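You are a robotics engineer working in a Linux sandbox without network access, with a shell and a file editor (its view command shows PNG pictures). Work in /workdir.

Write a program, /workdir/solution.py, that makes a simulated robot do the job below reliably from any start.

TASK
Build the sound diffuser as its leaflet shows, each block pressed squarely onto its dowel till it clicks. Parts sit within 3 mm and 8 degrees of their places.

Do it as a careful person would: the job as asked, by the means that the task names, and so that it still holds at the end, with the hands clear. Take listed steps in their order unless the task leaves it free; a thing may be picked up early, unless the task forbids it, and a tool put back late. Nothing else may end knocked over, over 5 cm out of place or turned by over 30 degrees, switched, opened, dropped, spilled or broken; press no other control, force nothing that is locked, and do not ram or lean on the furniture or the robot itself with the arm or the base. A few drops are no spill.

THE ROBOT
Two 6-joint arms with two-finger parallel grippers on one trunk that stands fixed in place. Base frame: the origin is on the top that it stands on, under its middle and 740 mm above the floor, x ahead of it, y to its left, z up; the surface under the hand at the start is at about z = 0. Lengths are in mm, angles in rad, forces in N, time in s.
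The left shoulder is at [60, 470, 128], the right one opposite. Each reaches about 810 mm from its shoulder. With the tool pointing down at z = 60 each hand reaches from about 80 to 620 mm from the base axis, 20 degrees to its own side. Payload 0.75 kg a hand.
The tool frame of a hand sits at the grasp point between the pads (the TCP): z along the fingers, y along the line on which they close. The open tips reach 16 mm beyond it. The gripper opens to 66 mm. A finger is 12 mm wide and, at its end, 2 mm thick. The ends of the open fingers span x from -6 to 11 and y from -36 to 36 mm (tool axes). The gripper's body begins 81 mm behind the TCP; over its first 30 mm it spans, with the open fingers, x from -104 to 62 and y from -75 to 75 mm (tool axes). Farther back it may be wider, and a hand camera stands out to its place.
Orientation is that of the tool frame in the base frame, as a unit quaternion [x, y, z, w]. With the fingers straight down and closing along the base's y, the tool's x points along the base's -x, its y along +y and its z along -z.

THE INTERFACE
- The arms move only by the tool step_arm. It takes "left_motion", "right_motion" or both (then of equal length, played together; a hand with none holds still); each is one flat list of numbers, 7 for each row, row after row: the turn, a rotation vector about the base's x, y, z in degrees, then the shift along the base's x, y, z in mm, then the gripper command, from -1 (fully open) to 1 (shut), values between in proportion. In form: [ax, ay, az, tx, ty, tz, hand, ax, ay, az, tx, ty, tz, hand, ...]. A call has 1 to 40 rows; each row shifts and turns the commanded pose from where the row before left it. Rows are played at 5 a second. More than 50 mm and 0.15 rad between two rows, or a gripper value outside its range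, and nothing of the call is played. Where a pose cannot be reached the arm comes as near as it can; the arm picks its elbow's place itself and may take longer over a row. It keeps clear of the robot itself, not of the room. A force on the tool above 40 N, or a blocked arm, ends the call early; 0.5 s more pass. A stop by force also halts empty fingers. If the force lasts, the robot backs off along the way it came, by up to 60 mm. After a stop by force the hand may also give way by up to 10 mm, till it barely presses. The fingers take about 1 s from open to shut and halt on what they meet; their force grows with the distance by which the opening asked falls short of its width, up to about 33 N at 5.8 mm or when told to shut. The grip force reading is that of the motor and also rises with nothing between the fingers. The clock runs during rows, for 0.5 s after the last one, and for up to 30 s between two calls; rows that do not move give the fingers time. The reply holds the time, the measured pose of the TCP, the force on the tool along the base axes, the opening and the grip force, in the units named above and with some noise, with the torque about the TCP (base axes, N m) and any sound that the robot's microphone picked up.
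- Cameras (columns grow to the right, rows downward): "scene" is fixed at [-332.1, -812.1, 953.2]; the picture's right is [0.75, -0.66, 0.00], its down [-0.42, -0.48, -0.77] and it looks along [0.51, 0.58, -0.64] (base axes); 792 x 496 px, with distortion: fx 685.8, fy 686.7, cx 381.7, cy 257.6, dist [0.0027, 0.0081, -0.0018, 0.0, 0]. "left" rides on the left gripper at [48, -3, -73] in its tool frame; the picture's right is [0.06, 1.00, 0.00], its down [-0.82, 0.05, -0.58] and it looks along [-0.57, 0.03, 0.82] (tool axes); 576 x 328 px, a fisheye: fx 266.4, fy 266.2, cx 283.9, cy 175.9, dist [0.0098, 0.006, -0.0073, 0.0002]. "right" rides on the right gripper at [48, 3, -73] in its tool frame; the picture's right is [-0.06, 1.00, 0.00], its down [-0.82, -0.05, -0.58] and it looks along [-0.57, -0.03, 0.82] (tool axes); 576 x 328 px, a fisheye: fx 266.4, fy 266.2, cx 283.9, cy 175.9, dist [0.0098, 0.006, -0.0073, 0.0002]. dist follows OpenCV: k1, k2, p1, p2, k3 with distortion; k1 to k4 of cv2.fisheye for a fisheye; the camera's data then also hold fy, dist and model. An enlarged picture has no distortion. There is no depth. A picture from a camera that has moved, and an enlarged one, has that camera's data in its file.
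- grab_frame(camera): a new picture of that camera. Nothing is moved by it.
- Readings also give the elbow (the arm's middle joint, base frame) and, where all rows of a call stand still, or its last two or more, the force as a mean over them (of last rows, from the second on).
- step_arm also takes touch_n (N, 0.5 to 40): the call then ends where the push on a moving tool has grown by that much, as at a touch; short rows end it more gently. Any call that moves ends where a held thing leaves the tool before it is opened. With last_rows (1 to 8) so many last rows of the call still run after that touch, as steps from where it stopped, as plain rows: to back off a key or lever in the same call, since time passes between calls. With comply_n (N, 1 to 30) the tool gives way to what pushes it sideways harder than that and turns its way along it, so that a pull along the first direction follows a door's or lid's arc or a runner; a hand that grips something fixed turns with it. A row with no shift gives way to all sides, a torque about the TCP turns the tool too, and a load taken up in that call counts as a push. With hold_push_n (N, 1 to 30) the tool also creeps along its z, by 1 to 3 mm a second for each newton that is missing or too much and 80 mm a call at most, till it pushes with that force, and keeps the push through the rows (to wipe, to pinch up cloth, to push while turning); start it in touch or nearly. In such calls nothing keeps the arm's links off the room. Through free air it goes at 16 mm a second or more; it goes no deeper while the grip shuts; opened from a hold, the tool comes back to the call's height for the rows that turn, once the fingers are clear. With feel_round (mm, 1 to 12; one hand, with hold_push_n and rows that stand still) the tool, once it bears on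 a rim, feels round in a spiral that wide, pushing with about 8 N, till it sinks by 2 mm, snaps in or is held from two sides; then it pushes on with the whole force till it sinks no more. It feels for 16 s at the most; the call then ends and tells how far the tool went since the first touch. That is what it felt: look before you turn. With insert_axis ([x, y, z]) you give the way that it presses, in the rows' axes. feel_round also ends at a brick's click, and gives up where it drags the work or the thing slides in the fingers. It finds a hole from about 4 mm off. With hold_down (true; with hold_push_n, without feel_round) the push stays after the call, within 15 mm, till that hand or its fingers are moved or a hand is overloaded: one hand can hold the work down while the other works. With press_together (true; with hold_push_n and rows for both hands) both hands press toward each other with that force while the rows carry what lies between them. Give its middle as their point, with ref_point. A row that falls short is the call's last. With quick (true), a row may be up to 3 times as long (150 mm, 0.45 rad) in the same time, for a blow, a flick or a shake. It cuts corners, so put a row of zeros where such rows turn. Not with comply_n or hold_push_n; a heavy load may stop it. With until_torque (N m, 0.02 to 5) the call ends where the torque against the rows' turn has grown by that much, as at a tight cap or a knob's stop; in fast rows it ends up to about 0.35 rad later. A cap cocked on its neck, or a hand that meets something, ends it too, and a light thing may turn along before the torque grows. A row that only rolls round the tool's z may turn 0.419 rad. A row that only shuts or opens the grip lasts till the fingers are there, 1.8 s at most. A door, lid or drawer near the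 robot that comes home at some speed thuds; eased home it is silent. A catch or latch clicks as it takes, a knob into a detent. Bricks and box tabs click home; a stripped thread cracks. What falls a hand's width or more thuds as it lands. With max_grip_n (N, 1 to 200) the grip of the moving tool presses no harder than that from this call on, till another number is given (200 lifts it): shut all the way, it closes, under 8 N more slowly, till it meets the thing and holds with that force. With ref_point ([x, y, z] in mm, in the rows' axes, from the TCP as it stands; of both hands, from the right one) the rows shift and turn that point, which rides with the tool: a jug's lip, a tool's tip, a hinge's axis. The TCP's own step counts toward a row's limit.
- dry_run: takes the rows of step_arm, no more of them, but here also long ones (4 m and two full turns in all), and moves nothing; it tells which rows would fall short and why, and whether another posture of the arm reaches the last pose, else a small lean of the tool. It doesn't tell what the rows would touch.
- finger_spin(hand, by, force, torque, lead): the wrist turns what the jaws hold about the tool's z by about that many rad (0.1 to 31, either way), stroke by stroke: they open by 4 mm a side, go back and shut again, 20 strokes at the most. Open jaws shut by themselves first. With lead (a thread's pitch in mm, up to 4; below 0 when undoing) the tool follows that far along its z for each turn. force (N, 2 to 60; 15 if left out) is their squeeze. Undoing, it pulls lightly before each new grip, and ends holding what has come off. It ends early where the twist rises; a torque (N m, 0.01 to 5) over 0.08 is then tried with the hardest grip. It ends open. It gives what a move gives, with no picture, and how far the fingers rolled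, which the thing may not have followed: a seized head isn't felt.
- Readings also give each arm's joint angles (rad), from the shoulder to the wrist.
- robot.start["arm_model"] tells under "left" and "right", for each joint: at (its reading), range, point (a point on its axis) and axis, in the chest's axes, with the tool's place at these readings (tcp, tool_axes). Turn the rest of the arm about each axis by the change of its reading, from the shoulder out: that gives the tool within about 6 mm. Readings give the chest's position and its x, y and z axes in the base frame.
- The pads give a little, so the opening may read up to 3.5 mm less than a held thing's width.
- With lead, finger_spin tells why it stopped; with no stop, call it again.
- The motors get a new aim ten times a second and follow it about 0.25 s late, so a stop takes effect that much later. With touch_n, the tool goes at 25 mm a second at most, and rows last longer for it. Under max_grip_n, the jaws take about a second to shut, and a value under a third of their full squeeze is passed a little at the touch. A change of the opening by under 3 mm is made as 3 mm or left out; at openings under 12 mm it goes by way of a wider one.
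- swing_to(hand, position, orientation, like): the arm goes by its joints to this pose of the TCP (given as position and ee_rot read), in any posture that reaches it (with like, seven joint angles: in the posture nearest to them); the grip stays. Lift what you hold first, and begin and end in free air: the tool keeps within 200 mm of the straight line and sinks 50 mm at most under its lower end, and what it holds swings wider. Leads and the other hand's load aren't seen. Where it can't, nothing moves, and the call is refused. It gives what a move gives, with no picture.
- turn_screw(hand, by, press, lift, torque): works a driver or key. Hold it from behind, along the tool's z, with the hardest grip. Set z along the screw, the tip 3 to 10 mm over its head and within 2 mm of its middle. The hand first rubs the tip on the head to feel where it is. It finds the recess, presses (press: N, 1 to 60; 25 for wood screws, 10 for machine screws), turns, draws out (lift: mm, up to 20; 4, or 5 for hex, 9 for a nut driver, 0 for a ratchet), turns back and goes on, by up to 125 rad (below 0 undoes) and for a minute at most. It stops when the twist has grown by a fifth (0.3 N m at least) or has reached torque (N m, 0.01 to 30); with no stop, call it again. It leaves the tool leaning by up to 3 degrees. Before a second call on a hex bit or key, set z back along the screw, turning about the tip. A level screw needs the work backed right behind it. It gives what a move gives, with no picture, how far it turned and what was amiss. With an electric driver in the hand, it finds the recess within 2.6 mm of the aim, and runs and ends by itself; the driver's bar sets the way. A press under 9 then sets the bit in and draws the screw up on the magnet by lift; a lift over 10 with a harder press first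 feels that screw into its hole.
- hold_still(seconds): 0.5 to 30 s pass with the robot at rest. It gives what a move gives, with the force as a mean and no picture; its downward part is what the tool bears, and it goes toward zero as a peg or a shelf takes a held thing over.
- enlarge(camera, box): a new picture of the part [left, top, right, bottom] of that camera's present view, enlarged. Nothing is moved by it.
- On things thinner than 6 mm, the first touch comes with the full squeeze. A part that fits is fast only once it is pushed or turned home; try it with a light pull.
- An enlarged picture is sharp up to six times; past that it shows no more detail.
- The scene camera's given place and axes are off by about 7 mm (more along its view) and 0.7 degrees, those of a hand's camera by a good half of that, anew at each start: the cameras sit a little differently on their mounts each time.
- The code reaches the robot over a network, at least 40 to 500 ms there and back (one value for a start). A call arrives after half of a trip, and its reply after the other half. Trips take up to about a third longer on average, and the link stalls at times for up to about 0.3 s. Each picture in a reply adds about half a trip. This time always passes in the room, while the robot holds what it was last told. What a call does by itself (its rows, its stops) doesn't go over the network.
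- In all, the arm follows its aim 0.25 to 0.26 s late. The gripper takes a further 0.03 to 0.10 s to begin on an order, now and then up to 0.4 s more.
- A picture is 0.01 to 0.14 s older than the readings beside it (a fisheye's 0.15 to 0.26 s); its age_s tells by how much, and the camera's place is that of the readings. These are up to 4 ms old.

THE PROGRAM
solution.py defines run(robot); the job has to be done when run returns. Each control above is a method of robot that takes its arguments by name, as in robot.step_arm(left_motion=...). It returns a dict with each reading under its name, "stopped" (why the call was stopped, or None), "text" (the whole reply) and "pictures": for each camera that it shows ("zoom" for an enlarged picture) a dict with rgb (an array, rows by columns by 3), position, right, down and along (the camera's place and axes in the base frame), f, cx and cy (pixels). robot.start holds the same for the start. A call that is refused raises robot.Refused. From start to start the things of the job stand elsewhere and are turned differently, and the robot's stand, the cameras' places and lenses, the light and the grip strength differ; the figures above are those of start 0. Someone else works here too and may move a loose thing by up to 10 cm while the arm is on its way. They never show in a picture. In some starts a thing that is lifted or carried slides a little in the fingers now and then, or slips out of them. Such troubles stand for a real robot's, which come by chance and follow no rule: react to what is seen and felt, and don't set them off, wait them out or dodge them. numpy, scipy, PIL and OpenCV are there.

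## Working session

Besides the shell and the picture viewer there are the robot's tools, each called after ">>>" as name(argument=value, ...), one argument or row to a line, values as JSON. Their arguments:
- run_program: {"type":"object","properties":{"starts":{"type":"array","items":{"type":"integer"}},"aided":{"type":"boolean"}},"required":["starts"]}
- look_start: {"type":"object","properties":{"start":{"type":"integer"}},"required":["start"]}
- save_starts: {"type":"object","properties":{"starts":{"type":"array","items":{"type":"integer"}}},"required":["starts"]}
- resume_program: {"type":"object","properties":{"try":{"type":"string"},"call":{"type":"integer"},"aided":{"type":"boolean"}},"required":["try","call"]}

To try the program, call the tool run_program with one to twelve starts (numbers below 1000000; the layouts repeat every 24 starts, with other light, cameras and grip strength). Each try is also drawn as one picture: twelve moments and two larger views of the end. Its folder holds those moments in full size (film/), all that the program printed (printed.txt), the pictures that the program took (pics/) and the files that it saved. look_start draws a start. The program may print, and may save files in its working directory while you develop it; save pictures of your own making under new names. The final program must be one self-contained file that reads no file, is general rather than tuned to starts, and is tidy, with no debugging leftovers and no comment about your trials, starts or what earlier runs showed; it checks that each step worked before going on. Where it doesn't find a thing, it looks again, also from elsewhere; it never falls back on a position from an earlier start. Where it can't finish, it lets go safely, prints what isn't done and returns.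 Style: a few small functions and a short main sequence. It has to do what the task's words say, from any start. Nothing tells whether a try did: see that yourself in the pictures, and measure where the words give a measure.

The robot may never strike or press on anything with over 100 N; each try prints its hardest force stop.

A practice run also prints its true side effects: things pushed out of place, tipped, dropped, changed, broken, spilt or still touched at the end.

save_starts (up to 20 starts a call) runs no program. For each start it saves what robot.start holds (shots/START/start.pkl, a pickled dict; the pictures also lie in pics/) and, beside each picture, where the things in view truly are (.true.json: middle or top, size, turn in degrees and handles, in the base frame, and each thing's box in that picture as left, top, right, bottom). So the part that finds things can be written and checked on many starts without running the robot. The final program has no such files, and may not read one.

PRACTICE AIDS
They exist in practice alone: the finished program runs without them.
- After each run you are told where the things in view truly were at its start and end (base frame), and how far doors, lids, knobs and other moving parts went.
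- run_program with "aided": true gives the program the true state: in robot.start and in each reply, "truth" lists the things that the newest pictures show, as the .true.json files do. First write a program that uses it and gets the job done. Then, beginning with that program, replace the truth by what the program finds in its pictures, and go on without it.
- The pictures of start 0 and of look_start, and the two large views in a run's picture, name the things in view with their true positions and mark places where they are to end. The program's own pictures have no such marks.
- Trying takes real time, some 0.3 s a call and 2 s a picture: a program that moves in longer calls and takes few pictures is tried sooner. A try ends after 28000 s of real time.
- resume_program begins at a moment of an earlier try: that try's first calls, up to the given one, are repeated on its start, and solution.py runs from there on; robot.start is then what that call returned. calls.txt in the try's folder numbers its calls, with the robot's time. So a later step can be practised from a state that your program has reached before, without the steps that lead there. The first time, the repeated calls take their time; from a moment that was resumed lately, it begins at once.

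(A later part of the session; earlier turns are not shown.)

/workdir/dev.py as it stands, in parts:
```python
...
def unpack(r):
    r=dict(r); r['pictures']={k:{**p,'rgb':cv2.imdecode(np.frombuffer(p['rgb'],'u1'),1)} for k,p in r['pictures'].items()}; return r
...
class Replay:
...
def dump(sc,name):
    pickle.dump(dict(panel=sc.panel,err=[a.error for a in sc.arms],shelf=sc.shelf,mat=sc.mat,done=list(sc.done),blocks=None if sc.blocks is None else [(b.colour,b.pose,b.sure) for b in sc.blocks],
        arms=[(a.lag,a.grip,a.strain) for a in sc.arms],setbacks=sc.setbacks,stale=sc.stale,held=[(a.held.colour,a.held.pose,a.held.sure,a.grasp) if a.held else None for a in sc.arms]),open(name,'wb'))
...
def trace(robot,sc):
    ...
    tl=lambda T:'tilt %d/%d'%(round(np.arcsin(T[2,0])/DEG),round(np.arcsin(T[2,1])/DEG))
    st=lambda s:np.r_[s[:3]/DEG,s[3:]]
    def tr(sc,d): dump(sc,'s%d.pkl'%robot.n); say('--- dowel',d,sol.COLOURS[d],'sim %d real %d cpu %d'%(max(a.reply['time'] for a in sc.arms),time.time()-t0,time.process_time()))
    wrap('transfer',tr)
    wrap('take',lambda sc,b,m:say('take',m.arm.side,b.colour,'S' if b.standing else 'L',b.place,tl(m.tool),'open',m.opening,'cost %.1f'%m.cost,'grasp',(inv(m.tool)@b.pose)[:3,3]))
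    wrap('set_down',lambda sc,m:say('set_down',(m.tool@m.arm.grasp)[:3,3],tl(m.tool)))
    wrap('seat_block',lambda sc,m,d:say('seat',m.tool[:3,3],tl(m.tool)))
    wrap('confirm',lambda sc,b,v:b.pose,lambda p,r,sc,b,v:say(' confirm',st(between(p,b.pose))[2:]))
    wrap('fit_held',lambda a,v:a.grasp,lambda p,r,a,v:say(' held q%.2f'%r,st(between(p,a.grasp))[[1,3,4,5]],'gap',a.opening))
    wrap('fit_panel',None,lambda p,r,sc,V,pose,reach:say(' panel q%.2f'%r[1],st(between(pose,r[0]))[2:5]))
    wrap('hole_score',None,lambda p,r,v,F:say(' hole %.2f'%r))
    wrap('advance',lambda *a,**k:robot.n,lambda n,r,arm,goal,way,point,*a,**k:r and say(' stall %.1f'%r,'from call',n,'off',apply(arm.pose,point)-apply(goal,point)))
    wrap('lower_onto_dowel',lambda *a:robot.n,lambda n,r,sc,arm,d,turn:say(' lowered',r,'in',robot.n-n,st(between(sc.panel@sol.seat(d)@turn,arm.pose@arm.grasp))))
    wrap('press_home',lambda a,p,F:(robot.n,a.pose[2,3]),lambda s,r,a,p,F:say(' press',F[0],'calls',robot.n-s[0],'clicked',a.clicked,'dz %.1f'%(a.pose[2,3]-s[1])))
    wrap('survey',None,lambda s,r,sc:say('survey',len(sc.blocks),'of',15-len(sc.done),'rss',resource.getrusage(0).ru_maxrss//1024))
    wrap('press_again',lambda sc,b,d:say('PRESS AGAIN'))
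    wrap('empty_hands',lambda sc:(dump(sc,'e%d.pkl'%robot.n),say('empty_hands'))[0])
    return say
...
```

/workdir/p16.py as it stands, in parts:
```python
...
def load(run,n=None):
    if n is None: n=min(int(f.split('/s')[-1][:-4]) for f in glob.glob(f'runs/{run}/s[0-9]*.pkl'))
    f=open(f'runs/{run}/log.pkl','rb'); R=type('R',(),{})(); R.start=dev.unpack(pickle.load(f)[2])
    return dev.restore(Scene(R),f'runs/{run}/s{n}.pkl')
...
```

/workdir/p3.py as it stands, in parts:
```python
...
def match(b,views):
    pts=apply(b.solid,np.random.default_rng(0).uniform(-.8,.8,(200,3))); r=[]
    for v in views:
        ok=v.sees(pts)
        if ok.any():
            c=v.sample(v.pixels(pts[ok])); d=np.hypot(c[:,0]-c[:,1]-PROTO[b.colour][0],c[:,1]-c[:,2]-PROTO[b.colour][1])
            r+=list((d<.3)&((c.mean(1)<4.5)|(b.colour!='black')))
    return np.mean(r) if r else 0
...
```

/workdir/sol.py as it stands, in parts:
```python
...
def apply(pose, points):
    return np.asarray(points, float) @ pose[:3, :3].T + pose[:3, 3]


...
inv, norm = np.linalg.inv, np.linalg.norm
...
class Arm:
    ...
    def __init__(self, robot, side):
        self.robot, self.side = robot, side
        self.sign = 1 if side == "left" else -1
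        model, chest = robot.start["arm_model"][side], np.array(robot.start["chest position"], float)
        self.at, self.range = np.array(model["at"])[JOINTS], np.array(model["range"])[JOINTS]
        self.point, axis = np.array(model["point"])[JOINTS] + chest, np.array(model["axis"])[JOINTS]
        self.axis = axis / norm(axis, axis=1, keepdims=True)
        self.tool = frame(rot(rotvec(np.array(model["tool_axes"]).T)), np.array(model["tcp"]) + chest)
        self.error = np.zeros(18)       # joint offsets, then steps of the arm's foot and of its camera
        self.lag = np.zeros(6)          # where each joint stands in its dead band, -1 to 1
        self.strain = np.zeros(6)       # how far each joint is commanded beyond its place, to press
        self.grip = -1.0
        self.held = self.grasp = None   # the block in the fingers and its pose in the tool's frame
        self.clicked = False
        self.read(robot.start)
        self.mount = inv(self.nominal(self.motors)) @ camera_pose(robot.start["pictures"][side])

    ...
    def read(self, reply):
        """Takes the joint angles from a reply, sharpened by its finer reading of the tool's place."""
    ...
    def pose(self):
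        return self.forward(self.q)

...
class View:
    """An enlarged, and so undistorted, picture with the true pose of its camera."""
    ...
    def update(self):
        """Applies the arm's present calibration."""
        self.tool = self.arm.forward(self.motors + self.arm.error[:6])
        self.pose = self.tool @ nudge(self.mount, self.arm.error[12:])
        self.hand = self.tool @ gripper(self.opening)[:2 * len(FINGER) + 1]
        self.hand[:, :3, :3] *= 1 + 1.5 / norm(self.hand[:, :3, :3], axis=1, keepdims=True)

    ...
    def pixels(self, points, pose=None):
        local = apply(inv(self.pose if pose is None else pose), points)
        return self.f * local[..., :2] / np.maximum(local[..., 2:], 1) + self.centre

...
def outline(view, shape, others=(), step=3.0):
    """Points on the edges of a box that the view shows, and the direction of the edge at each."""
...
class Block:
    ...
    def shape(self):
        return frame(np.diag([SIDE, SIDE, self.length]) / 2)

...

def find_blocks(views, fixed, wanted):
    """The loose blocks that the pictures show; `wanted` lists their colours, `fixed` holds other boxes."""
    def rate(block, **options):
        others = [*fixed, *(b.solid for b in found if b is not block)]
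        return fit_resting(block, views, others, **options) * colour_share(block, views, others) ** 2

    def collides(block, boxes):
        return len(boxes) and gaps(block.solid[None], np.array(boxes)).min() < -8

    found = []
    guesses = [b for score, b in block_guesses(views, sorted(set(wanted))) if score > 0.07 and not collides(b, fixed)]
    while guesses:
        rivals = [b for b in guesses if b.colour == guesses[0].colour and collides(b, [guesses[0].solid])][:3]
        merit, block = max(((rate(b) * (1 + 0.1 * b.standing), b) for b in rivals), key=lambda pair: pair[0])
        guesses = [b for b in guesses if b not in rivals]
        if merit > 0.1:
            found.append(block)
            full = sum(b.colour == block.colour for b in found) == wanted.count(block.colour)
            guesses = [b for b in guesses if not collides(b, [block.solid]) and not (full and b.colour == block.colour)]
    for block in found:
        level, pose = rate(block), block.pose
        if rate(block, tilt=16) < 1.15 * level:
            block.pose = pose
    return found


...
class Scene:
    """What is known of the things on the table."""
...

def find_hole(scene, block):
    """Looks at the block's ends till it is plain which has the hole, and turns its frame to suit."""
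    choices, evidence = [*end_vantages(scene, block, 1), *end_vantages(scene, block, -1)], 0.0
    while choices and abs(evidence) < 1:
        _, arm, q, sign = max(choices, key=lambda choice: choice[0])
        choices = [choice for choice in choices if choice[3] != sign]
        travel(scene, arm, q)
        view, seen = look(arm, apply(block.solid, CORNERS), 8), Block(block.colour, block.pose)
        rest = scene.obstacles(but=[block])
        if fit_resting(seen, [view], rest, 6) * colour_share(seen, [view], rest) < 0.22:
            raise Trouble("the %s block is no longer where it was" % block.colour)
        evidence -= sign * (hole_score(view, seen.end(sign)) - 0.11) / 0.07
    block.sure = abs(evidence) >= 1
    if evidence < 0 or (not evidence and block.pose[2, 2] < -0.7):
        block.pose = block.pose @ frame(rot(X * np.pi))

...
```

```bash
cd /workdir; ctx(){ grep -n -B$2 -A$3 ">>> Setback" runs/017_start$1/out.txt | cut -d- -f2- | cut -c1-140 | grep -v "Not done" | head -$4; }; echo == 30; ctx 30 5 1 22; echo == 31; ctx 31 5 0 45; echo == 32; ctx 32 5 0 45; echo == 33; ctx 33 5 0 25
```

```text
== 30
347  lowered True in 18 [-0.   0.   0.   0.8 -0.1  0.6]
349  press 14 calls 2 clicked True dz -0.9
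351 --- dowel 7 teal sim 659 real 828 cpu 51
353  hole 0.01
353 take right teal L [ 461.9 -288.4   29.3] tilt 30/0 open 60.0 cost 2.0 grasp [16.5  0.  14.5]
80:356 >>> Setback: the teal block is no longer where it was
356 empty_hands
-
513  held q0.76 [0.5 0.1 0.4 0.8] gap 43.0
514  panel q0.59 [ 0.1 -0.3  0.2]
534  lowered True in 20 [ 0.7  0.1 -0.1  0.6 -0.1  0.5]
536  press 14 calls 2 clicked True dz -1.9
539 --- dowel 10 teal sim 1004 real 1212 cpu 82
121:539 >>> Setback: no teal block can be taken
539 empty_hands
573  panel q0.52 [-0.   0.1 -0.4]
573  panel q0.51 [ 0.8  1.8 -0. ]
573  panel q0.19 [0.7 7.2 2.2]
573 survey 6 of 7 rss 241
573 --- dowel 10 teal sim 1060 real 1278 cpu 93
128:573 >>> Setback: no teal block can be taken
573 empty_hands
== 31
498  stall 11.7 from call 492 off [ 0.4 -0.6 11.7]
500 --- dowel 4 teal sim 781 real 1127 cpu 63
500 take right teal L [ 277.1 -315.2   31. ] tilt 45/0 open 66.0 cost 1.5 grasp [13.4  0.  18.4]
502  confirm [ 0.  -0.   0.1 -0.9]
509  stall 29.4 from call 503 off [-3.7 -1.7 29.4]
112:510 >>> Setback: the fingers met something at the teal block
-
544 --- dowel 4 teal sim 842 real 1200 cpu 74
547  hole 0.02
547 take right teal L [ 277.4 -315.7   30.8] tilt 45/0 open 66.0 cost 1.5 grasp [13.4  0.  18.4]
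549  confirm [-0.4  0.   1.1 -0.9]
553  stall 46.4 from call 550 off [-6.3 -0.2 46.4]
123:554 >>> Setback: the fingers met something at the teal block
-
587 --- dowel 4 teal sim 914 real 1281 cpu 87
590  hole 0.02
590 take right teal L [ 277.1 -315.7   31.2] tilt 45/0 open 66.0 cost 1.6 grasp [13.4  0.  18.4]
592  confirm [-0.4  0.2  0.6 -1. ]
599  stall 39.4 from call 593 off [-6.1 -0.2 39.4]
134:600 >>> Setback: the fingers met something at the teal block
-
633 --- dowel 4 teal sim 988 real 1364 cpu 101
636  hole 0.02
636 take right teal L [ 277.1 -315.5   31.2] tilt 45/0 open 66.0 cost 1.8 grasp [21.2 -0.  26.2]
638  confirm [-0.5  0.1  0.4 -1.1]
642  stall 57.3 from call 639 off [-5.8  0.4 57.4]
145:643 >>> Setback: the fingers met something at the teal block
-
985  held q0.86 [ 0.1 -0.   0.3 -0.2] gap 43.2
986  panel q0.63 [ 0.2  0.7 -0. ]
1010  lowered True in 24 [ 0.3 -0.2 -0.1 -0.7 -0.8  0.3]
1012  press 14 calls 2 clicked True dz -1.1
1015 --- dowel 6 black sim 1555 real 2017 cpu 134
228:1017 >>> Setback: the black block is no longer where it was
== 32
525 take right teal L [ 501.7 -455.6   30.2] tilt 30/0 open 52.0 cost 4.2 grasp [-16.5   0.    3.5]
528  confirm [ 0.3 -1.2  1.   0.2]
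538  held q0.89 [ 1.2  0.6  1.2 -0.7] gap 43.0
538 set_down [ 304. -421.   31.] tilt 29/0
540  held q0.97 [-1.9 -0.5  0.8  0.5] gap 43.0
127:555 >>> Setback: the teal block did not come down on level ground
555 empty_hands
556 set_down [ 304. -421.   31.] tilt 30/0
558  held q0.51 [-4.3  1.7  0.2  4.2] gap 43.0
131:570 >>> Setback: the teal block did not come down on level ground
570 empty_hands
571 set_down [ 172. -179.   22.] tilt 35/0
573  held q0.45 [17.5  5.5 -2.1 -4.6] gap 43.0
588  stall 4.7 from call 578 off [0.  1.  4.7]
136:589 >>> Setback: the teal block did not come down on level ground
-
741 take right red L [348.7  63.   31. ] tilt 45/0 open 66.0 cost 1.5 grasp [20.5  0.  25.5]
745  confirm [-0.3 -1.6 -0.2 -0.6]
755  held q0.89 [-0.3  0.  -0.8  0.6] gap 43.0
755 set_down [ 304. -421.   54.] tilt -44/0
758  held q0.87 [ 0.2 -0.1 -0.2 -0.2] gap 43.0
175:774 >>> Setback: the red block did not come down on level ground
774 empty_hands
775 set_down [ 304. -421.   54.] tilt -45/0
777  held q0.61 [-0.5 -3.1 -0.4 -3.7] gap 43.0
790  stall 5.2 from call 782 off [0.8 0.3 5.2]
180:791 >>> Setback: the red block did not come down on level ground
-
958 --- dowel 8 red sim 1700 real 2025 cpu 102
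960  hole 0.70
960 take right red L [ 512.4 -372.4   30.4] tilt 30/1 open 66.0 cost 3.4 grasp [25.1  0.  19.5]
963  confirm [ 0.2  0.3  0.4 -0. ]
974  held q0.80 [-21.6  -7.8   0.1   4.2] gap 43.0
221:974 >>> Setback: no place for the red block
974 empty_hands
223:975 >>> Setback: no place for the red block
975 empty_hands
225:976 >>> Setback: no place for the red block
976 empty_hands
227:977 >>> Setback: no place for the red block
977 empty_hands
229:978 >>> Setback: no place for the red block
978 empty_hands
231:979 >>> Setback: no place for the red block
979 empty_hands
== 33
318  lowered True in 16 [-0.1 -0.6 -0.1  0.7  0.7  1. ]
323  press 14 calls 5 clicked True dz -2.5
325 --- dowel 9 yellow sim 564 real 786 cpu 41
327  hole 0.01
327 take right yellow S [ 316.3 -386.1   33.7] tilt 0/-1 open 66.0 cost 0.0 grasp [-0.  0. 14.]
63:330 >>> Setback: the yellow block is no longer where it was
-
653  held q0.77 [-4.5  3.8 -1.7 -0.5] gap 43.0
664  stall 10.7 from call 658 off [-0.1 -1.2 10.7]
666 --- dowel 0 red sim 1145 real 1468 cpu 79
666 take right red S [165.9  21.8  45. ] tilt 0/0 open 66.0 cost 0.0 grasp [ 0.  0. 34.]
670  confirm [ 0.8 -0.  -2.8 -0.6]
142:679 >>> Setback: the right arm stopped in row 7 (right hand): the held thing left the tool; the commanded pose is now the measured one
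-
862  held q0.77 [ 0.6  0.1 -0.2  4. ] gap 43.0
863  panel q0.56 [-0.2  0.2  0. ]
895  lowered True in 32 [ 0.5  0.2 -0.2  0.6 -0.5  0.4]
900  press 14 calls 5 clicked True dz -2.4
903 --- dowel 14 red sim 1535 real 1895 cpu 99
190:903 >>> Setback: no red block is to be seen
903 empty_hands
937  panel q0.58 [ 0.4 -1.1 -0.9]
937  panel q0.58 [1.1 0.2 0.8]
937 survey 3 of 4 rss 245
937 --- dowel 14 red sim 1584 real 1948 cpu 106
```

```bash
cd /workdir; cat st.py; python3 st.py 017_start28 170 187; python3 st.py 017_start32 540 556;  python3 st.py 017_start45 99 129
```

```text
"""st.py run first last: per-call tool pose in the panel frame"""
import sys,glob; sys.path.insert(0,'/workdir')
from sol import *; import dev,pickle
np.set_printoptions(suppress=True,linewidth=250,precision=1)
run,a,b=sys.argv[1],int(sys.argv[2]),int(sys.argv[3]); R=dev.Replay(run); sc=Scene(R)
ns=sorted(int(f.split('/s')[-1][:-4]) for f in glob.glob(f'runs/{run}/s[0-9]*.pkl')); dev.restore(sc,f'runs/{run}/s{max([n for n in ns if n<=a] or ns[:1])}.pkl')
for i in range(a,min(b+1,len(R.L))):
    n,k,r=R.L[i]
    if n!='step_arm':
        T=[t for t in r.get('truth',[]) if t['centre'][2]>0 and ('panel' in t['name'] or norm(np.array(t['centre'][:2])-sc.panel[:2,3])<130)] if len(sys.argv)>4 else ''
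        print(i,n,[(t['name'][:3],t['centre'],t['yaw'],t['tilt']) for t in T]); continue
    arm=sc.arms['left_motion' in k]; arm.read(r); m=np.reshape(k[arm.side+'_motion'],(-1,7)); T=arm.pose
    print(i,arm.side[0],len(m),'cmd',m[:,3:6].sum(0),'tcp',T[:3,3],'tilt',np.arcsin(T[2,:2])/DEG,'gap',arm.opening,'F',np.round(r[arm.side+'_ft_force']).astype(int),r.get('heard',''),(r['stopped'] or '')[:90])
170 l 36 cmd [-36.9 135.4  -9.4] tcp [234.9 395.8  99.5] tilt [-29.2  -1. ] gap 43.2 F [ 7 -1 -1]  
171 enlarge []
172 l 2 cmd [ -0.9   3.5 -16. ] tcp [234.6 398.5  87.1] tilt [-28.5  -0.2] gap 43.2 F [ 3 -1  4]  
173 l 2 cmd [ -1.4  -1.9 -11.8] tcp [233.4 398.3  74.9] tilt [-28.5  -0.3] gap 43.2 F [1 2 3]  
174 l 2 cmd [  0.3   0.4 -11.9] tcp [235.  398.4  63.5] tilt [-27.9  -0.5] gap 43.2 F [2 0 4]  
175 l 2 cmd [ -0.9   2.1 -12.1] tcp [234.2 400.   51.1] tilt [-28.2  -0.2] gap 43.2 F [ 2 -2  4]  
176 l 2 cmd [-1.3 -2.9 -7.8] tcp [233.3 399.3  43.2] tilt [-28.2  -0.2] gap 43.2 F [1 1 4]  
177 l 2 cmd [ 0.4 -0.6 -3. ] tcp [233.  397.8  39.4] tilt [-28.2  -0.4] gap 43.2 F [-1  1  2]  
178 l 2 cmd [ 1.4  2.7 -3. ] tcp [233.6 398.6  37.8] tilt [-28.3  -0.2] gap 43.2 F [1 1 9]  
179 l 2 cmd [ 0.1  0.2 -3. ] tcp [233.7 398.6  37.1] tilt [-28.5  -0.1] gap 43.2 F [-2  2 23]  
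180 l 2 cmd [-0.7 -1.1 -3.1] tcp [234.  398.5  35. ] tilt [-28.4  -0.1] gap 43.2 F [-2  3 27]  
181 l 2 cmd [-0.2  0.3 -3. ] tcp [233.8 398.2  31.9] tilt [-28.1  -0.5] gap 43.2 F [-3  6 26]  
182 l 2 cmd [ 0.7  1.9 -2.9] tcp [233.9 398.5  29.9] tilt [-28.2   0. ] gap 43.2 F [-1  2 27]  
183 l 2 cmd [-0.2  0.4 -3. ] tcp [234.  398.3  28.1] tilt [-28.3   0.1] gap 42.8 F [-7  4 35]  
184 l 2 cmd [-0.3  0.6 -3.9] tcp [233.9 398.3  28.5] tilt [-28.5   0.1] gap 42.8 F [-3  1  6]  stopped in row 2 (left hand): the force on the tool passed its limit at 47 N (the readings
185 l 7 cmd [ 4.3 -0.2 76.1] tcp [234.  398.1 100.4] tilt [-28.3   0.4] gap 42.8 F [-1 -1 -6]  
186 l 3 cmd [0. 0. 0.] tcp [234.1 398.1 100.6] tilt [-28.3   0.4] gap 42.8 F [ 0  0 -6]  
187 l 32 cmd [ -12.2 -418.1    8.6] tcp [230.9  -1.5 100.1] tilt [-27.9   0.3] gap 42.8 F [-1 10 -1]  
540 enlarge []
541 r 2 cmd [ -2.6  -1.9 -16.6] tcp [ 298.8 -432.4   91.6] tilt [30.6 -0.1] gap 43.0 F [1 0 3]  
542 r 2 cmd [ -0.7   0.1 -11.9] tcp [ 298.6 -431.6   80.7] tilt [30.2  0.1] gap 43.0 F [3 0 3]  
543 r 2 cmd [ -0.5  -0.8 -11.8] tcp [ 297.1 -432.4   67.3] tilt [30.4  0. ] gap 43.0 F [ 0 -1  2]  
544 r 2 cmd [  1.   -0.1 -11.8] tcp [ 298.5 -432.2   56.1] tilt [30.5 -0.1] gap 43.0 F [2 0 2]  
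545 r 2 cmd [-0.4 -0.2 -9.8] tcp [ 298.5 -432.    46.2] tilt [30.5  0. ] gap 43.0 F [2 0 2]  
546 r 2 cmd [-0.3 -0.3 -3. ] tcp [ 297.7 -432.3   42.8] tilt [30.3 -0.2] gap 43.0 F [2 0 3]  
547 r 2 cmd [ 0.5 -0.  -2.9] tcp [ 298.1 -431.9   40.5] tilt [30.1 -0.3] gap 43.0 F [2 0 5]  
548 r 2 cmd [ 0.  -0.3 -2.9] tcp [ 298.  -431.8   40.2] tilt [30.7 -0.4] gap 43.0 F [-2  1 13]  
549 r 2 cmd [ 0.3 -2.1 -3.1] tcp [ 298.  -431.8   39.6] tilt [30.8 -0.3] gap 43.0 F [-5  3 22]  
550 r 2 cmd [ 0.3 -0.3 -3. ] tcp [ 298.2 -432.1   38.2] tilt [30.4  0. ] gap 43.0 F [-3  4 24]  
551 r 2 cmd [ 0.2 -0.6 -2.9] tcp [ 298.3 -432.3   35.1] tilt [30.4  0. ] gap 43.0 F [-1  4 26]  
552 r 2 cmd [-0.1 -0.1 -3. ] tcp [ 298.2 -432.3   32. ] tilt [30.4  0.1] gap 43.0 F [ 0  4 25]  
553 r 2 cmd [ 0.  -0.1 -3. ] tcp [ 298.2 -432.3   29. ] tilt [30.2  0. ] gap 43.0 F [ 0  4 25]  
554 r 2 cmd [ 0.1 -0.1 -1.9] tcp [ 298.1 -432.5   26.9] tilt [30.3  0.1] gap 43.0 F [-1  5 25]  
555 r 8 cmd [ 2.1  2.  82.4] tcp [ 296.1 -435.6   95.9] tilt [30.3  0.4] gap 43.0 F [ 0  1 -5]  
556 r 3 cmd [0. 0. 0.] tcp [ 296.4 -435.5   96.3] tilt [30.2  0.3] gap 43.0 F [-1  0 -6]  
99 enlarge []
100 l 2 cmd [ -4.7   3.8 -18.2] tcp [150.8 230.8  75.8] tilt [-15.4   0.6] gap 43.2 F [ 1 -1  4]  
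101 l 2 cmd [  5.5   0.5 -11.8] tcp [153.8 230.5  64.2] tilt [-15.5  -0.2] gap 43.2 F [ 0 -2  4]  
102 l 2 cmd [ -0.    0.1 -11.9] tcp [154.3 231.   52.5] tilt [-15.1   0.1] gap 43.2 F [-1 -1  4]  
103 l 2 cmd [ -2.8  -1.  -12. ] tcp [152.9 230.5  41.4] tilt [-15.2   0. ] gap 43.2 F [ 2 -2  4]  
104 l 2 cmd [ 0.7  0.1 -6.3] tcp [153.  229.1  34.7] tilt [-15.5  -0.1] gap 43.2 F [ 0 -1  4]  
105 l 2 cmd [ 2.7  2.2 -3. ] tcp [153.4 230.1  30.6] tilt [-15.4  -0.2] gap 43.2 F [-1 -2  3]  
106 l 2 cmd [-0.1  0.4 -3. ] tcp [153.7 230.7  28.4] tilt [-15.3   0. ] gap 43.2 F [ 0 -2  4]  
107 l 2 cmd [-0.2 -0.2 -2.9] tcp [154.6 231.1  26.8] tilt [-15.6  -0. ] gap 43.2 F [ 0  2 12]  
108 l 2 cmd [-1.3 -0.7 -2.9] tcp [154.6 231.   26.6] tilt [-15.6  -0.1] gap 43.2 F [-2  4 23]  
109 l 2 cmd [-1.1 -0.6 -2.8] tcp [154.7 230.6  25.6] tilt [-15.1  -0.3] gap 43.2 F [-3  6 26]  
110 l 2 cmd [-3.4 -0.7 -3. ] tcp [154.7 230.6  22.3] tilt [-15.5  -0.1] gap 43.2 F [ 2  8 26]  
111 l 2 cmd [-1.3 -0.1 -2.9] tcp [154.5 230.5  18.9] tilt [-15.5  -0. ] gap 43.0 F [ 2  8 25]  
112 l 2 cmd [-1.1 -0.  -2.7] tcp [154.4 230.5  16.8] tilt [-15.5   0.1] gap 43.0 F [ 3  7 29]  
113 l 8 cmd [-0.5 -2.3 79.5] tcp [148.2 234.5  82.4] tilt [-14.3   0.3] gap 43.0 F [-1  1 -6]  
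114 l 3 cmd [0. 0. 0.] tcp [148.2 234.2  82.6] tilt [-14.3   0.2] gap 43.0 F [ 0  0 -5]  
115 l 11 cmd [ -0.8 103.9   1.9] tcp [152.1 334.9  92.6] tilt [-14.9  -0.5] gap 43.0 F [ 2 -5  0]  
116 enlarge []
117 l 2 cmd [  1.3   4.6 -15.5] tcp [152.1 338.7  79.6] tilt [-15.9   0.6] gap 43.0 F [ 0 -2  4]  
118 l 2 cmd [  1.    1.  -11.9] tcp [152.3 341.   67.3] tilt [-15.4   0.2] gap 43.0 F [ 0 -1  3]  
119 l 2 cmd [  0.8  -1.1 -11.9] tcp [152.9 338.8  55.2] tilt [-15.1   0.1] gap 43.0 F [ 0 -2  4]  
120 l 2 cmd [  0.2   1.2 -11.9] tcp [152.4 340.   42.5] tilt [-15.3   0.3] gap 43.0 F [ 1 -2  4]  
121 l 2 cmd [  0.9   0.  -11.9] tcp [153.6 339.7  30. ] tilt [-15.4  -0. ] gap 43.0 F [ 1 -1  4]  
122 l 2 cmd [-0.5  0.1 -5.7] tcp [152.6 340.1  24.9] tilt [-15.3   0.2] gap 43.0 F [ 1 -2  4]  
123 l 2 cmd [ 0.4 -0.3 -2.9] tcp [152.7 339.4  21.1] tilt [-15.2   0.3] gap 43.0 F [ 2 -2  4]  
124 l 2 cmd [ 0.3  0.4 -3. ] tcp [153. 340.  19.] tilt [-15.6   0.4] gap 43.0 F [ 1 -1  3]  
125 l 2 cmd [ 0.  -0.3 -2.9] tcp [152.9 340.2  17.7] tilt [-15.5   0.3] gap 43.0 F [-2  1 17]  
126 l 2 cmd [ 0.2 -0.5 -2.9] tcp [152.9 340.2  17.5] tilt [-15.3   0.1] gap 42.7 F [-6  1 30]  
127 l 2 cmd [ 0.1 -0.4 -2.9] tcp [152.9 340.3  17.5] tilt [-15.4   0.1] gap 43.0 F [1 1 3]  stopped in row 2 (left hand): the force on the tool passed its limit at 48 N (the readings
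128 l 8 cmd [-1.7 -3.5 79.7] tcp [152.5 340.9  93.4] tilt [-15.   -0.5] gap 43.0 F [-1  1 -6]  
129 l 3 cmd [0. 0. 0.] tcp [152.6 340.9  93.8] tilt [-15.   -0.6] gap 43.0 F [ 0  1 -5]  
```

```bash
cd /workdir; cp sol.py sol017.py; cp -r src src_017; cat > harvest.py <<'EOF'
"""harvest.py MODULE run...: replays runs with the code that made them; saves events for offline study"""
import sys,os,pickle,importlib,copy; sys.path.insert(0,'/workdir')
import dev,numpy as np
mod,run=sys.argv[1:3]; sol=importlib.import_module(mod)
R=dev.Replay(run); sc=sol.Scene(R); sol.Scene=lambda r:sc; E=[]
def snap(): return dict(n=R.n,panel=sc.panel,shelf=sc.shelf,mat=sc.mat,done=list(sc.done),blocks=None if sc.blocks is None else [(b.colour,b.pose,b.sure) for b in sc.blocks],err=[a.error for a in sc.arms],
    arms=[(a.lag,a.grip,a.strain) for a in sc.arms],motors=[(a.motors,a.opening) for a in sc.arms],held=[(a.held.colour,a.held.pose,a.held.sure,a.grasp) if a.held else None for a in sc.arms])
look=sol.look
def look2(arm,*a,**k):
    v=look(arm,*a,**k); v.call=R.n; return v
sol.look=look2
vid=lambda v:(v.call,v.arm.side,v.motors,v.opening)
def wrap(name,pre):
    fn=getattr(sol,name)
    def g(*a,**k):
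        e=dict(kind=name,caller=sys._getframe(1).f_code.co_name,**snap()); x=pre(*a,**k)
        if x is not None: e.update(x); E.append(e)
        r=fn(*a,**k); e['result']=r if name!='find_blocks' else [(b.colour,b.pose) for b in r]; e['end']=R.n; e['after']=snap(); return r
    setattr(sol,name,g)
wrap('fit_held',lambda arm,v:dict(view=vid(v)))
wrap('confirm',lambda sc,b,v:dict(view=vid(v),block=sc.blocks.index(b)))
wrap('fit_panel',lambda sc,V,pose,reach:dict(views=[vid(v) for v in V],pose=pose,reach=reach))
wrap('find_blocks',lambda V,f,w:dict(views=[vid(v) for v in V],wanted=w))
wrap('find_hole',lambda sc,b:dict(block=sc.blocks.index(b)))
wrap('advance',lambda arm,goal,way,point,stride,steer=True:dict(side=arm.side,goal=goal,way=way,point=point,stride=stride,steer=steer))
sol.print=lambda *a:None
try: sol.run(R)
except dev.End as e: print(run,e)
pickle.dump(E,open(f'/workdir/runs/{run}/events.pkl','wb')); print(run,len(E),R.n,len(R.L))
EOF
(for s in 26 27 28 29 30 31 32 33 34 45; do echo 017_start$s; done) | xargs -P2 -n1 python3 harvest.py sol017
```

```text
017_start26 45 406 407
017_start27 204 938 939
017_start28 282 1206 1207
017_start29 288 1301 1302
017_start30 147 779 780
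017_start31 292 1327 1328
017_start32 209 983 984
017_start33 218 1143 1144
017_start45 13 136 137
Still running in the background as job /tmp/bash_jobs.1000/5c201b8b022d (pid 16442).
```

```bash
cd /workdir; cat > ev.py <<'EOF'
"""Offline access to harvested events."""
import sys,pickle,functools; sys.path.insert(0,'/workdir')
import sol,dev,numpy as np,cv2; from sol import *
np.set_printoptions(suppress=True,linewidth=250,precision=1)
RUNS=['017_start%d'%s for s in (26,27,28,29,30,31,32,33,34,45)]
@functools.lru_cache(1)
def log(run): return dev.read(run)
def events(run,kind=None): return [e for e in pickle.load(open(f'/workdir/runs/{run}/events.pkl','rb')) if kind in (None,e['kind'])]
def scene(run,e):
    R=type('R',(),{})(); R.start=dev.unpack(log(run)[0][2]); sc=Scene(R)
    sc.panel,sc.shelf,sc.mat,sc.done=e['panel'],e['shelf'],e['mat'],list(e['done']); sc.blocks=None if e['blocks'] is None else [Block(*b) for b in e['blocks']]
    for a,er,(l,g,st),(m,o),h in zip(sc.arms,e['err'],e['arms'],e['motors'],e['held']):
        a.error,a.lag,a.grip,a.strain,a.motors,a.opening=er,l,g,st,m,o
        if h: a.held,a.grasp=Block(*h[:3]),h[3]
    return sc
def view(run,sc,vid):
    n,side,m,o=vid; a=sc.arms[side=='left']; keep=a.motors,a.opening; a.motors,a.opening=m,o
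    p=dev.unpack(log(run)[n][2])['pictures']['zoom']; v=View(p,a); v.raw=p['rgb']; v.call=n; a.motors,a.opening=keep; return v
def pic(v,shapes=(),others=(),cols=((0,0,255),(0,255,0),(255,0,255),(255,255,0)),text=''):
    im=np.ascontiguousarray(v.raw[...,::-1])
    for i,s in enumerate(shapes):
        for p in v.pixels(outline(v,s,others)[0]): cv2.circle(im,tuple(int(round(x)) for x in p),1,cols[min(i,len(cols)-1)],-1)
    cv2.putText(im,'%d %s'%(v.call,text),(4,16),0,.55,(0,255,255),2); return im
def sheet(ims,name,cols=3,w=480):
    ims=[cv2.resize(i,None,fx=w/max(i.shape[:2]),fy=w/max(i.shape[:2]),interpolation=cv2.INTER_AREA) for i in ims]
    h=max(i.shape[0] for i in ims); out=np.zeros((h*-(-len(ims)//cols),w*cols,3),'u1')
    for k,i in enumerate(ims): out[k//cols*h:k//cols*h+i.shape[0],k%cols*w:k%cols*w+i.shape[1]]=i
    cv2.imwrite(name,out)
def truth(run,n):
    return [(t['name'].split()[0],np.array(t['centre']),t['yaw'],t['tilt']) for t in log(run)[n][2].get('truth',[])]
EOF
cat > q1.py <<'EOF'
from ev import *
import collections
rows=[]
for run in RUNS:
    try: E=events(run,'advance')
    except Exception: continue
    L=log(run)
    for e in E:
        sc=scene(run,e); a=sc.arms[e['side']=='left']; end=e.get('end')
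        if end is None: continue
        h=lambda:(apply(a.pose,e['point'])-apply(e['goal'],e['point']))@e['way']
        prev=[r for n,k,r in L[:e['n']+1] if n=='step_arm'][-1]
        seq=[(h(),np.array(prev[a.side+'_ft_force']),0)]
        for i in range(e['n']+1,end+1):
            a.read(L[i][2]); m=np.reshape(L[i][1][a.side+'_motion'],(-1,7)); seq.append((h(),np.array(L[i][2][a.side+'_ft_force']),-m[:,3:6].sum(0)@e['way']))
        rows.append(dict(run=run,n=e['n'],caller=e['caller'],stride=e['stride'],steer=e['steer'],way=e['way'],res=e['result'],seq=seq,pose=a.pose,reach=norm(a.pose[:2,3]-a.point[0][:2])))
pickle.dump(rows,open('/tmp/adv.pkl','wb'))
for key in sorted({(r['caller'],r['stride']) for r in rows}):
    rr=[r for r in rows if (r['caller'],r['stride'])==key]
    F=np.array([f[2] for r in rr for h,f,c in r['seq'][1:] if not r['res']])
    print(key,len(rr),'stalls',sum(r['res']>0 for r in rr),'Fz pct',np.percentile(F,[0,1,10,50,90,99,100]) if len(F) else '')
EOF
sleep 45; python3 q1.py
```

```text
('lower_onto_dowel', 3) 235 stalls 16 Fz pct [-7.9 -3.9 -0.1  2.4  4.   7.3 10. ]
('lower_onto_dowel', 4) 90 stalls 15 Fz pct [-1.2 -0.2  2.1  4.   8.9 13.5 15.2]
('lower_onto_dowel', 12) 237 stalls 2 Fz pct [-4.1 -2.7 -0.2  2.4  3.9  6.5  7.5]
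('press_again', 5) 3 stalls 3 Fz pct 
('set_down', 3) 69 stalls 63 Fz pct [ 0.4  0.8  2.3  9.1 25.4 27.8 29.4]
('set_down', 12) 75 stalls 0 Fz pct [-4.9 -1.8  1.7  3.   4.   4.7 22.5]
('take', 10) 163 stalls 4 Fz pct [-2.3  0.1  2.3  3.6  4.4  4.9  5.6]
```

```bash
cd /workdir; cat > q2.py <<'EOF'
from ev import *
rows=pickle.load(open('/tmp/adv.pkl','rb'))
def show(r): print(r['run'][-2:],r['n'],r['caller'][:5],r['stride'],'res %.1f'%r['res'],'reach %d'%r['reach'],r['way'],' '.join('%.1f/%.0f/%.0f'%(h,c,f@r['way']) for h,f,c in r['seq']))
for r in rows:
    if r['res'] and r['caller']!='set_down' and r['stride']!=4: show(r)
print()
for r in rows:
    if not r['res'] and r['caller']=='lower_onto_dowel' and r['stride']!=4 and max(f[2] for h,f,c in r['seq'])>6.5: show(r)
print()
for r in [r for r in rows if r['stride']==4][::5]: show(r)
EOF
python3 q2.py | cut -c1-230
```

```text
27 215 press 5 res 16.1 reach 501 [0. 0. 1.] 55.6/0/-4 50.6/7/1 47.9/16/3 42.3/5/4 37.8/5/3 31.4/5/3 27.8/5/4 22.9/5/3 18.4/5/3 16.0/5/9 15.8/5/14 16.1/-5/4
28 101 lower 3 res 1.1 reach 586 [0. 0. 1.] 7.3/0/-2 6.0/3/0 2.3/3/-1 2.1/2/0 1.6/15/4 1.7/-0/0 1.0/4/5 1.1/-6/0
28 261 lower 3 res 4.9 reach 577 [0. 0. 1.] 9.7/0/3 6.0/3/3 5.5/3/3 4.8/3/7 4.8/3/7 4.9/-6/2
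28 270 lower 3 res 6.9 reach 579 [0. 0. 1.] 9.0/0/-0 7.8/6/3 6.9/3/6 6.8/3/4 6.7/3/11 6.9/-8/3
29 102 lower 3 res 2.8 reach 601 [0. 0. 1.] 4.9/0/3 2.8/3/3 2.3/3/5 2.0/3/5 2.0/2/6 2.1/2/6 2.8/-6/1
29 114 lower 3 res 0.7 reach 601 [0. 0. 1.] 5.8/0/0 3.4/2/3 3.3/6/8 3.2/3/9 1.8/4/8 1.8/2/10 0.7/-8/1
29 219 lower 3 res 2.5 reach 468 [0. 0. 1.] 6.6/0/-1 3.8/5/2 3.2/4/6 3.2/3/8 3.2/3/11 2.5/-8/2
29 227 lower 3 res 0.0 reach 470 [0. 0. 1.] 9.0/0/-1 7.5/5/3 5.1/3/3 3.0/3/7 2.1/3/10 1.3/2/8 1.4/2/12 1.4/2/10 0.0/-6/4
29 247 press 5 res 15.8 reach 470 [0. 0. 1.] 59.1/0/-3 53.4/17/2 48.4/5/4 43.3/5/4 39.6/5/3 33.1/5/4 29.2/5/3 24.0/5/3 18.6/5/5 15.8/5/7 15.6/5/14 15.8/-5/7
31 99 lower 3 res 2.8 reach 628 [0. 0. 1.] 4.9/0/-1 5.3/3/-0 2.9/3/0 1.9/17/5 1.8/-0/1 1.7/2/3 2.8/-5/0
31 503 take 10 res 29.4 reach 242 [ 0. -0.  1.] 55.6/0/4 45.5/10/5 35.1/10/4 25.4/10/5 23.1/10/5 22.7/7/5 29.4/-13/-7
31 550 take 10 res 46.4 reach 241 [-0.  0.  1.] 55.1/0/4 45.0/10/4 44.8/10/4 46.4/-8/-6
31 593 take 10 res 39.4 reach 241 [ 0. -0.  1.] 54.7/0/5 44.0/10/5 42.5/10/5 35.4/7/4 34.1/10/5 33.9/2/5 39.4/-13/-7
31 639 take 10 res 57.3 reach 232 [ 0. -0.  1.] 55.6/0/4 51.5/10/5 51.0/9/3 57.3/-13/-7
32 329 lower 3 res 1.5 reach 412 [0. 0. 1.] 3.7/0/-1 1.9/4/0 1.9/4/8 1.8/2/13 1.4/2/14 1.5/-5/3
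32 345 press 5 res 16.5 reach 411 [0. 0. 1.] 58.6/0/-2 53.4/7/0 49.1/5/0 42.2/13/2 38.2/5/3 33.4/5/3 27.8/5/3 23.0/5/4 18.7/5/4 16.6/5/11 16.3/5/16 16.5/-6/9
33 104 lower 3 res 4.0 reach 630 [0. 0. 1.] 7.9/0/-1 3.8/3/-2 3.7/4/1 2.6/17/5 3.0/0/2 4.0/-7/-1
33 190 lower 3 res 12.3 reach 580 [0. 0. 1.] 5.9/0/1 6.1/3/-1 5.6/3/4 5.7/3/-3 12.3/-7/-3
33 198 lower 3 res 6.9 reach 581 [0. 0. 1.] 7.5/0/0 6.6/3/4 7.0/13/5 6.9/3/2 6.9/-6/-1
33 205 lower 3 res 6.9 reach 579 [0. 0. 1.] 6.0/0/1 5.4/3/1 4.6/15/2 4.6/1/6 6.9/-6/-2
33 216 lower 3 res 6.8 reach 578 [0. 0. 1.] 8.4/0/-1 7.0/5/1 4.9/-9/4 6.4/3/2 5.2/13/3 4.6/-7/7 6.8/-8/-2
33 228 lower 3 res 8.1 reach 581 [0. 0. 1.] 6.8/0/-4 5.0/-7/2 4.7/15/5 3.9/3/12 3.9/-8/9 8.1/-8/-4
33 464 lower 3 res 2.4 reach 602 [0. 0. 1.] 10.1/0/-2 9.6/5/4 1.7/3/4 1.9/-11/2 1.9/2/3 1.9/2/2 2.4/-6/-5
34 97 lower 12 res 4.2 reach 518 [0. 0. 1.] 18.0/0/-2 6.4/7/-0 4.1/8/7 4.1/3/8 4.2/-6/4
34 104 lower 12 res 5.7 reach 516 [0. 0. 1.] 12.2/0/-5 5.6/25/3 5.3/6/7 5.7/-9/1

28 455 lower 3 res 0.0 reach 443 [0. 0. 1.] 9.4/0/4 6.6/3/3 2.0/3/3 1.7/2/6 1.6/2/6 1.4/2/10 -6.3/2/1
28 573 lower 3 res 0.0 reach 510 [0. 0. 1.] 5.3/0/-2 4.8/3/4 2.9/3/6 1.1/3/7 -2.6/2/2
28 1051 lower 3 res 0.0 reach 510 [0. 0. 1.] 5.4/0/5 3.7/3/7 1.4/4/4 -2.1/2/7
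28 1054 lower 12 res 0.0 reach 510 [0. 0. 1.] 8.9/0/7 -0.5/9/6
28 1072 lower 3 res 0.0 reach 509 [0. 0. 1.] 6.4/0/-3 4.3/5/2 1.9/3/3 1.6/2/10 -0.8/2/3
28 1160 lower 3 res 0.0 reach 483 [0. 0. 1.] 9.1/0/7 5.4/3/6 2.8/3/6 1.3/3/-3 1.6/2/3 -1.4/12/4
29 1192 lower 3 res 0.0 reach 535 [0. 0. 1.] 5.9/0/-3 5.3/14/2 2.8/3/2 1.5/3/7 -2.1/2/2
29 1249 lower 12 res 0.0 reach 503 [0. 0. 1.] 10.1/0/-6 -1.2/2/7
30 343 lower 3 res 0.0 reach 492 [0. 0. 1.] 4.1/0/-0 3.2/4/9 1.0/3/4
31 111 lower 3 res 0.0 reach 630 [0. 0. 1.] 6.0/0/-1 5.1/4/-1 3.4/5/4 3.3/3/9 -0.8/1/0
31 185 lower 3 res 0.0 reach 588 [0. 0. 1.] 6.5/0/-1 4.1/3/0 1.7/4/7 -0.3/-10/0
31 1186 lower 12 res 0.0 reach 545 [0. 0. 1.] 9.8/0/-12 -0.8/1/8
31 1191 lower 3 res 0.0 reach 543 [0. 0. 1.] 8.1/0/-1 7.7/5/1 5.5/3/4 -1.4/-8/7
31 1194 lower 12 res 0.0 reach 543 [0. 0. 1.] 9.6/0/7 -0.4/10/6
31 1225 lower 3 res 0.0 reach 543 [0. 0. 1.] 6.5/0/-5 7.0/5/6 2.9/3/3 1.7/3/8 -0.7/2/3
32 206 lower 3 res 0.0 reach 405 [0. 0. 1.] 9.1/0/4 5.6/3/2 3.6/3/3 0.5/4/8

26 106 lower 4 res 0.0 reach 560 [0. 0. 1.] 8.4/0/2 6.6/4/3 3.9/4/3 0.4/4/4
27 259 lower 4 res 0.0 reach 567 [0. 0. 1.] 7.5/0/-0 3.0/4/0 0.5/3/1
27 707 lower 4 res 0.0 reach 467 [0. 0. 1.] 9.3/0/3 8.6/4/11 1.7/4/3 0.2/2/3
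28 321 lower 4 res 0.0 reach 446 [0. 0. 1.] 6.9/0/2 3.1/4/3 0.9/3/5
28 577 lower 4 res 0.0 reach 510 [0. 0. 1.] 5.9/0/2 3.6/4/4 0.2/4/6
28 993 lower 4 res 0.0 reach 546 [0. 0. 1.] 6.8/0/2 4.1/4/3 0.8/4/5
29 235 lower 4 res 4.5 reach 470 [0. 0. 1.] 8.5/0/4 4.6/4/6 4.5/5/13 4.4/4/16 4.5/-7/7
29 537 lower 4 res 0.0 reach 534 [0. 0. 1.] 8.1/0/2 4.4/4/4 0.7/4/9
29 995 lower 4 res 1.4 reach 566 [0. 0. 1.] 8.3/0/0 2.9/6/1 1.8/3/4 1.7/2/6 1.5/2/8 1.4/2/8 1.4/-5/2
30 196 lower 4 res 0.0 reach 491 [0. 0. 1.] 7.6/0/1 4.9/4/2 1.1/5/3 0.2/2/7
30 531 lower 4 res 0.0 reach 523 [0. 0. 1.] 9.4/0/5 9.3/4/11 3.0/4/4 0.5/3/6
31 309 lower 4 res 0.0 reach 535 [0. 0. 1.] 7.8/0/3 4.1/4/4 0.9/4/6
31 821 lower 4 res 1.7 reach 605 [0. 0. 1.] 8.6/0/4 4.2/4/-0 1.8/4/2 1.8/2/4 1.7/2/8 1.6/2/10 1.7/-6/3
31 1311 lower 4 res 0.0 reach 505 [0. 0. 1.] 8.8/0/1 6.6/4/2 2.7/4/2 0.8/3/1
32 291 lower 4 res 0.0 reach 473 [0. 0. 1.] 6.5/0/3 2.3/4/3 0.6/2/4
32 884 lower 4 res 0.0 reach 510 [0. 0. 1.] 9.4/0/5 5.2/4/3 0.1/5/6
33 277 lower 4 res 0.0 reach 585 [0. 0. 1.] 7.2/0/2 6.4/4/1 3.7/4/2 1.0/4/7
33 627 lower 4 res 0.0 reach 556 [0. 0. 1.] 5.2/0/2 1.5/5/3 0.1/2/5
```

```bash
cd /workdir; python3 - <<'EOF'
from ev import *
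import re,collections
L=log('017_start31')
for i in (507,508,552): print(i,L[i][2]['text'][:900],'\n')
C=collections.Counter()
for run in RUNS:
    for i,(n,k,r) in enumerate(log(run)):
        if n=='step_arm':
            for line in r['text'].split('\n'):
                if not re.match(r'(time|left_|right_|chest|truth)',line): C[re.sub(r'[-\d.]+','#',line)[:200]]+=1
for k,v in C.most_common(30): print(v,k)
EOF
```

```text
507 time: 794.8
left_position: [271.0, 442.0, 293.8]
left_ee_rot: [0.188, 0.982, 0.008, 0.013]
left_ft_force: [0.3, 0.0, 0.5]
left_ft_torque: [0.01, -0.01, -0.04]
left_finger_gap: 56.0
left_grasp_force: 0.0
left_joint angles: [0.147, -0.473, 0.0, 1.805, -0.016, 1.785, -0.237]
left_elbow: [-23.1, 482.0, 421.9]
right_position: [267.4, -334.9, 56.5]
right_ee_rot: [0.797, 0.465, 0.335, -0.192]
right_ft_force: [1.9, -1.3, 4.9]
right_ft_torque: [0.05, 0.09, 0.05]
right_finger_gap: 66.0
right_grasp_force: 0.0
right_joint angles: [0.087, -0.37, 0.0, 2.827, 1.356, 0.641, 1.04]
right_elbow: [7.2, -475.0, 428.9]
right hand out of reach, approached as far as the arm can: row 1 (row 1: the arm would meet the robot's body; short by 7.0 mm and 0.0 rad)
right joints allow a turn about the tool's z of: [0.0, -4.014]
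chest position: [-0.1, -0.2, 128.1]
chest axes: [[1.0, 0.0, 0.0], [0.0, 1.0, 0.0], [0.0, 0.0, 

508 time: 795.6
left_position: [271.0, 442.0, 293.8]
left_ee_rot: [0.188, 0.982, 0.008, 0.013]
left_ft_force: [0.8, 0.0, 0.4]
left_ft_torque: [-0.03, 0.0, -0.03]
left_finger_gap: 56.0
left_grasp_force: 0.1
left_joint angles: [0.147, -0.473, 0.0, 1.805, -0.016, 1.785, -0.237]
left_elbow: [-23.1, 482.0, 421.9]
right_position: [267.2, -335.0, 56.1]
right_ee_rot: [0.797, 0.465, 0.335, -0.192]
right_ft_force: [0.6, 0.6, 5.1]
right_ft_torque: [0.0, 0.03, 0.05]
right_finger_gap: 66.0
right_grasp_force: 0.1
right_joint angles: [0.087, -0.368, 0.0, 2.827, 1.358, 0.641, 1.037]
right_elbow: [7.9, -475.1, 429.0]
right hand out of reach, approached as far as the arm can: row 1 (row 1: the arm would meet the robot's body; short by 7.0 mm and 0.0 rad)
right joints allow a turn about the tool's z of: [0.0, -4.014]
chest position: [-0.1, -0.2, 128.1]
chest axes: [[1.0, 0.0, 0.0], [0.0, 1.0, 0.0], [0.0, 0.0,  

552 time: 868.6
left_position: [271.1, 440.5, 303.0]
left_ee_rot: [0.187, 0.982, 0.008, 0.018]
left_ft_force: [3.1, -1.4, 2.3]
left_ft_torque: [0.07, -0.04, 0.11]
left_finger_gap: 66.0
left_grasp_force: 0.1
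left_joint angles: [0.154, -0.471, 0.0, 1.772, -0.016, 1.806, -0.229]
left_elbow: [-21.9, 483.0, 422.2]
right_position: [265.8, -333.9, 78.1]
right_ee_rot: [0.801, 0.461, 0.331, -0.188]
right_ft_force: [1.1, 0.0, 3.8]
right_ft_torque: [-0.1, 0.01, -0.07]
right_finger_gap: 66.0
right_grasp_force: 0.0
right_joint angles: [0.11, -0.485, 0.0, 2.793, 1.168, 0.661, 1.302]
right_elbow: [-26.9, -480.1, 421.0]
right hand out of reach, approached as far as the arm can: row 1 (row 1: the arm would meet the robot's body; short by 10.0 mm and 0.0 rad)
right joints allow a turn about the tool's z of: [0.0, -4.363]
chest position: [-0.1, -0.2, 128.1]
chest axes: [[1.0, 0.0, 0.0], [0.0, 1.0, 0.0], [0.0,  

3684 right joints allow a turn about the tool's z of: [#, #]
3223 left joints allow a turn about the tool's z of: [#, #]
1743 stops so far: #, the hardest at # N
90 heard: snap
7 right hand out of reach, approached as far as the arm can: row # (row #: the arm would meet the robot's body; short by # mm and # rad)
6 stopped in row # (left hand): the force on the tool passed its limit at # N (the readings are from after the stop); the commanded pose is now the measured one
2 stopped in row # (left hand): the held thing left the tool; the commanded pose is now the measured one
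1 stopped in row # (right hand): the force on the tool passed its limit at # N (the readings are from after the stop); the commanded pose is now the measured one
1 stopped in row # (right hand): the held thing left the tool; the commanded pose is now the measured one
1 the left wrist leant on something, up to # N
1 heard: thud
```

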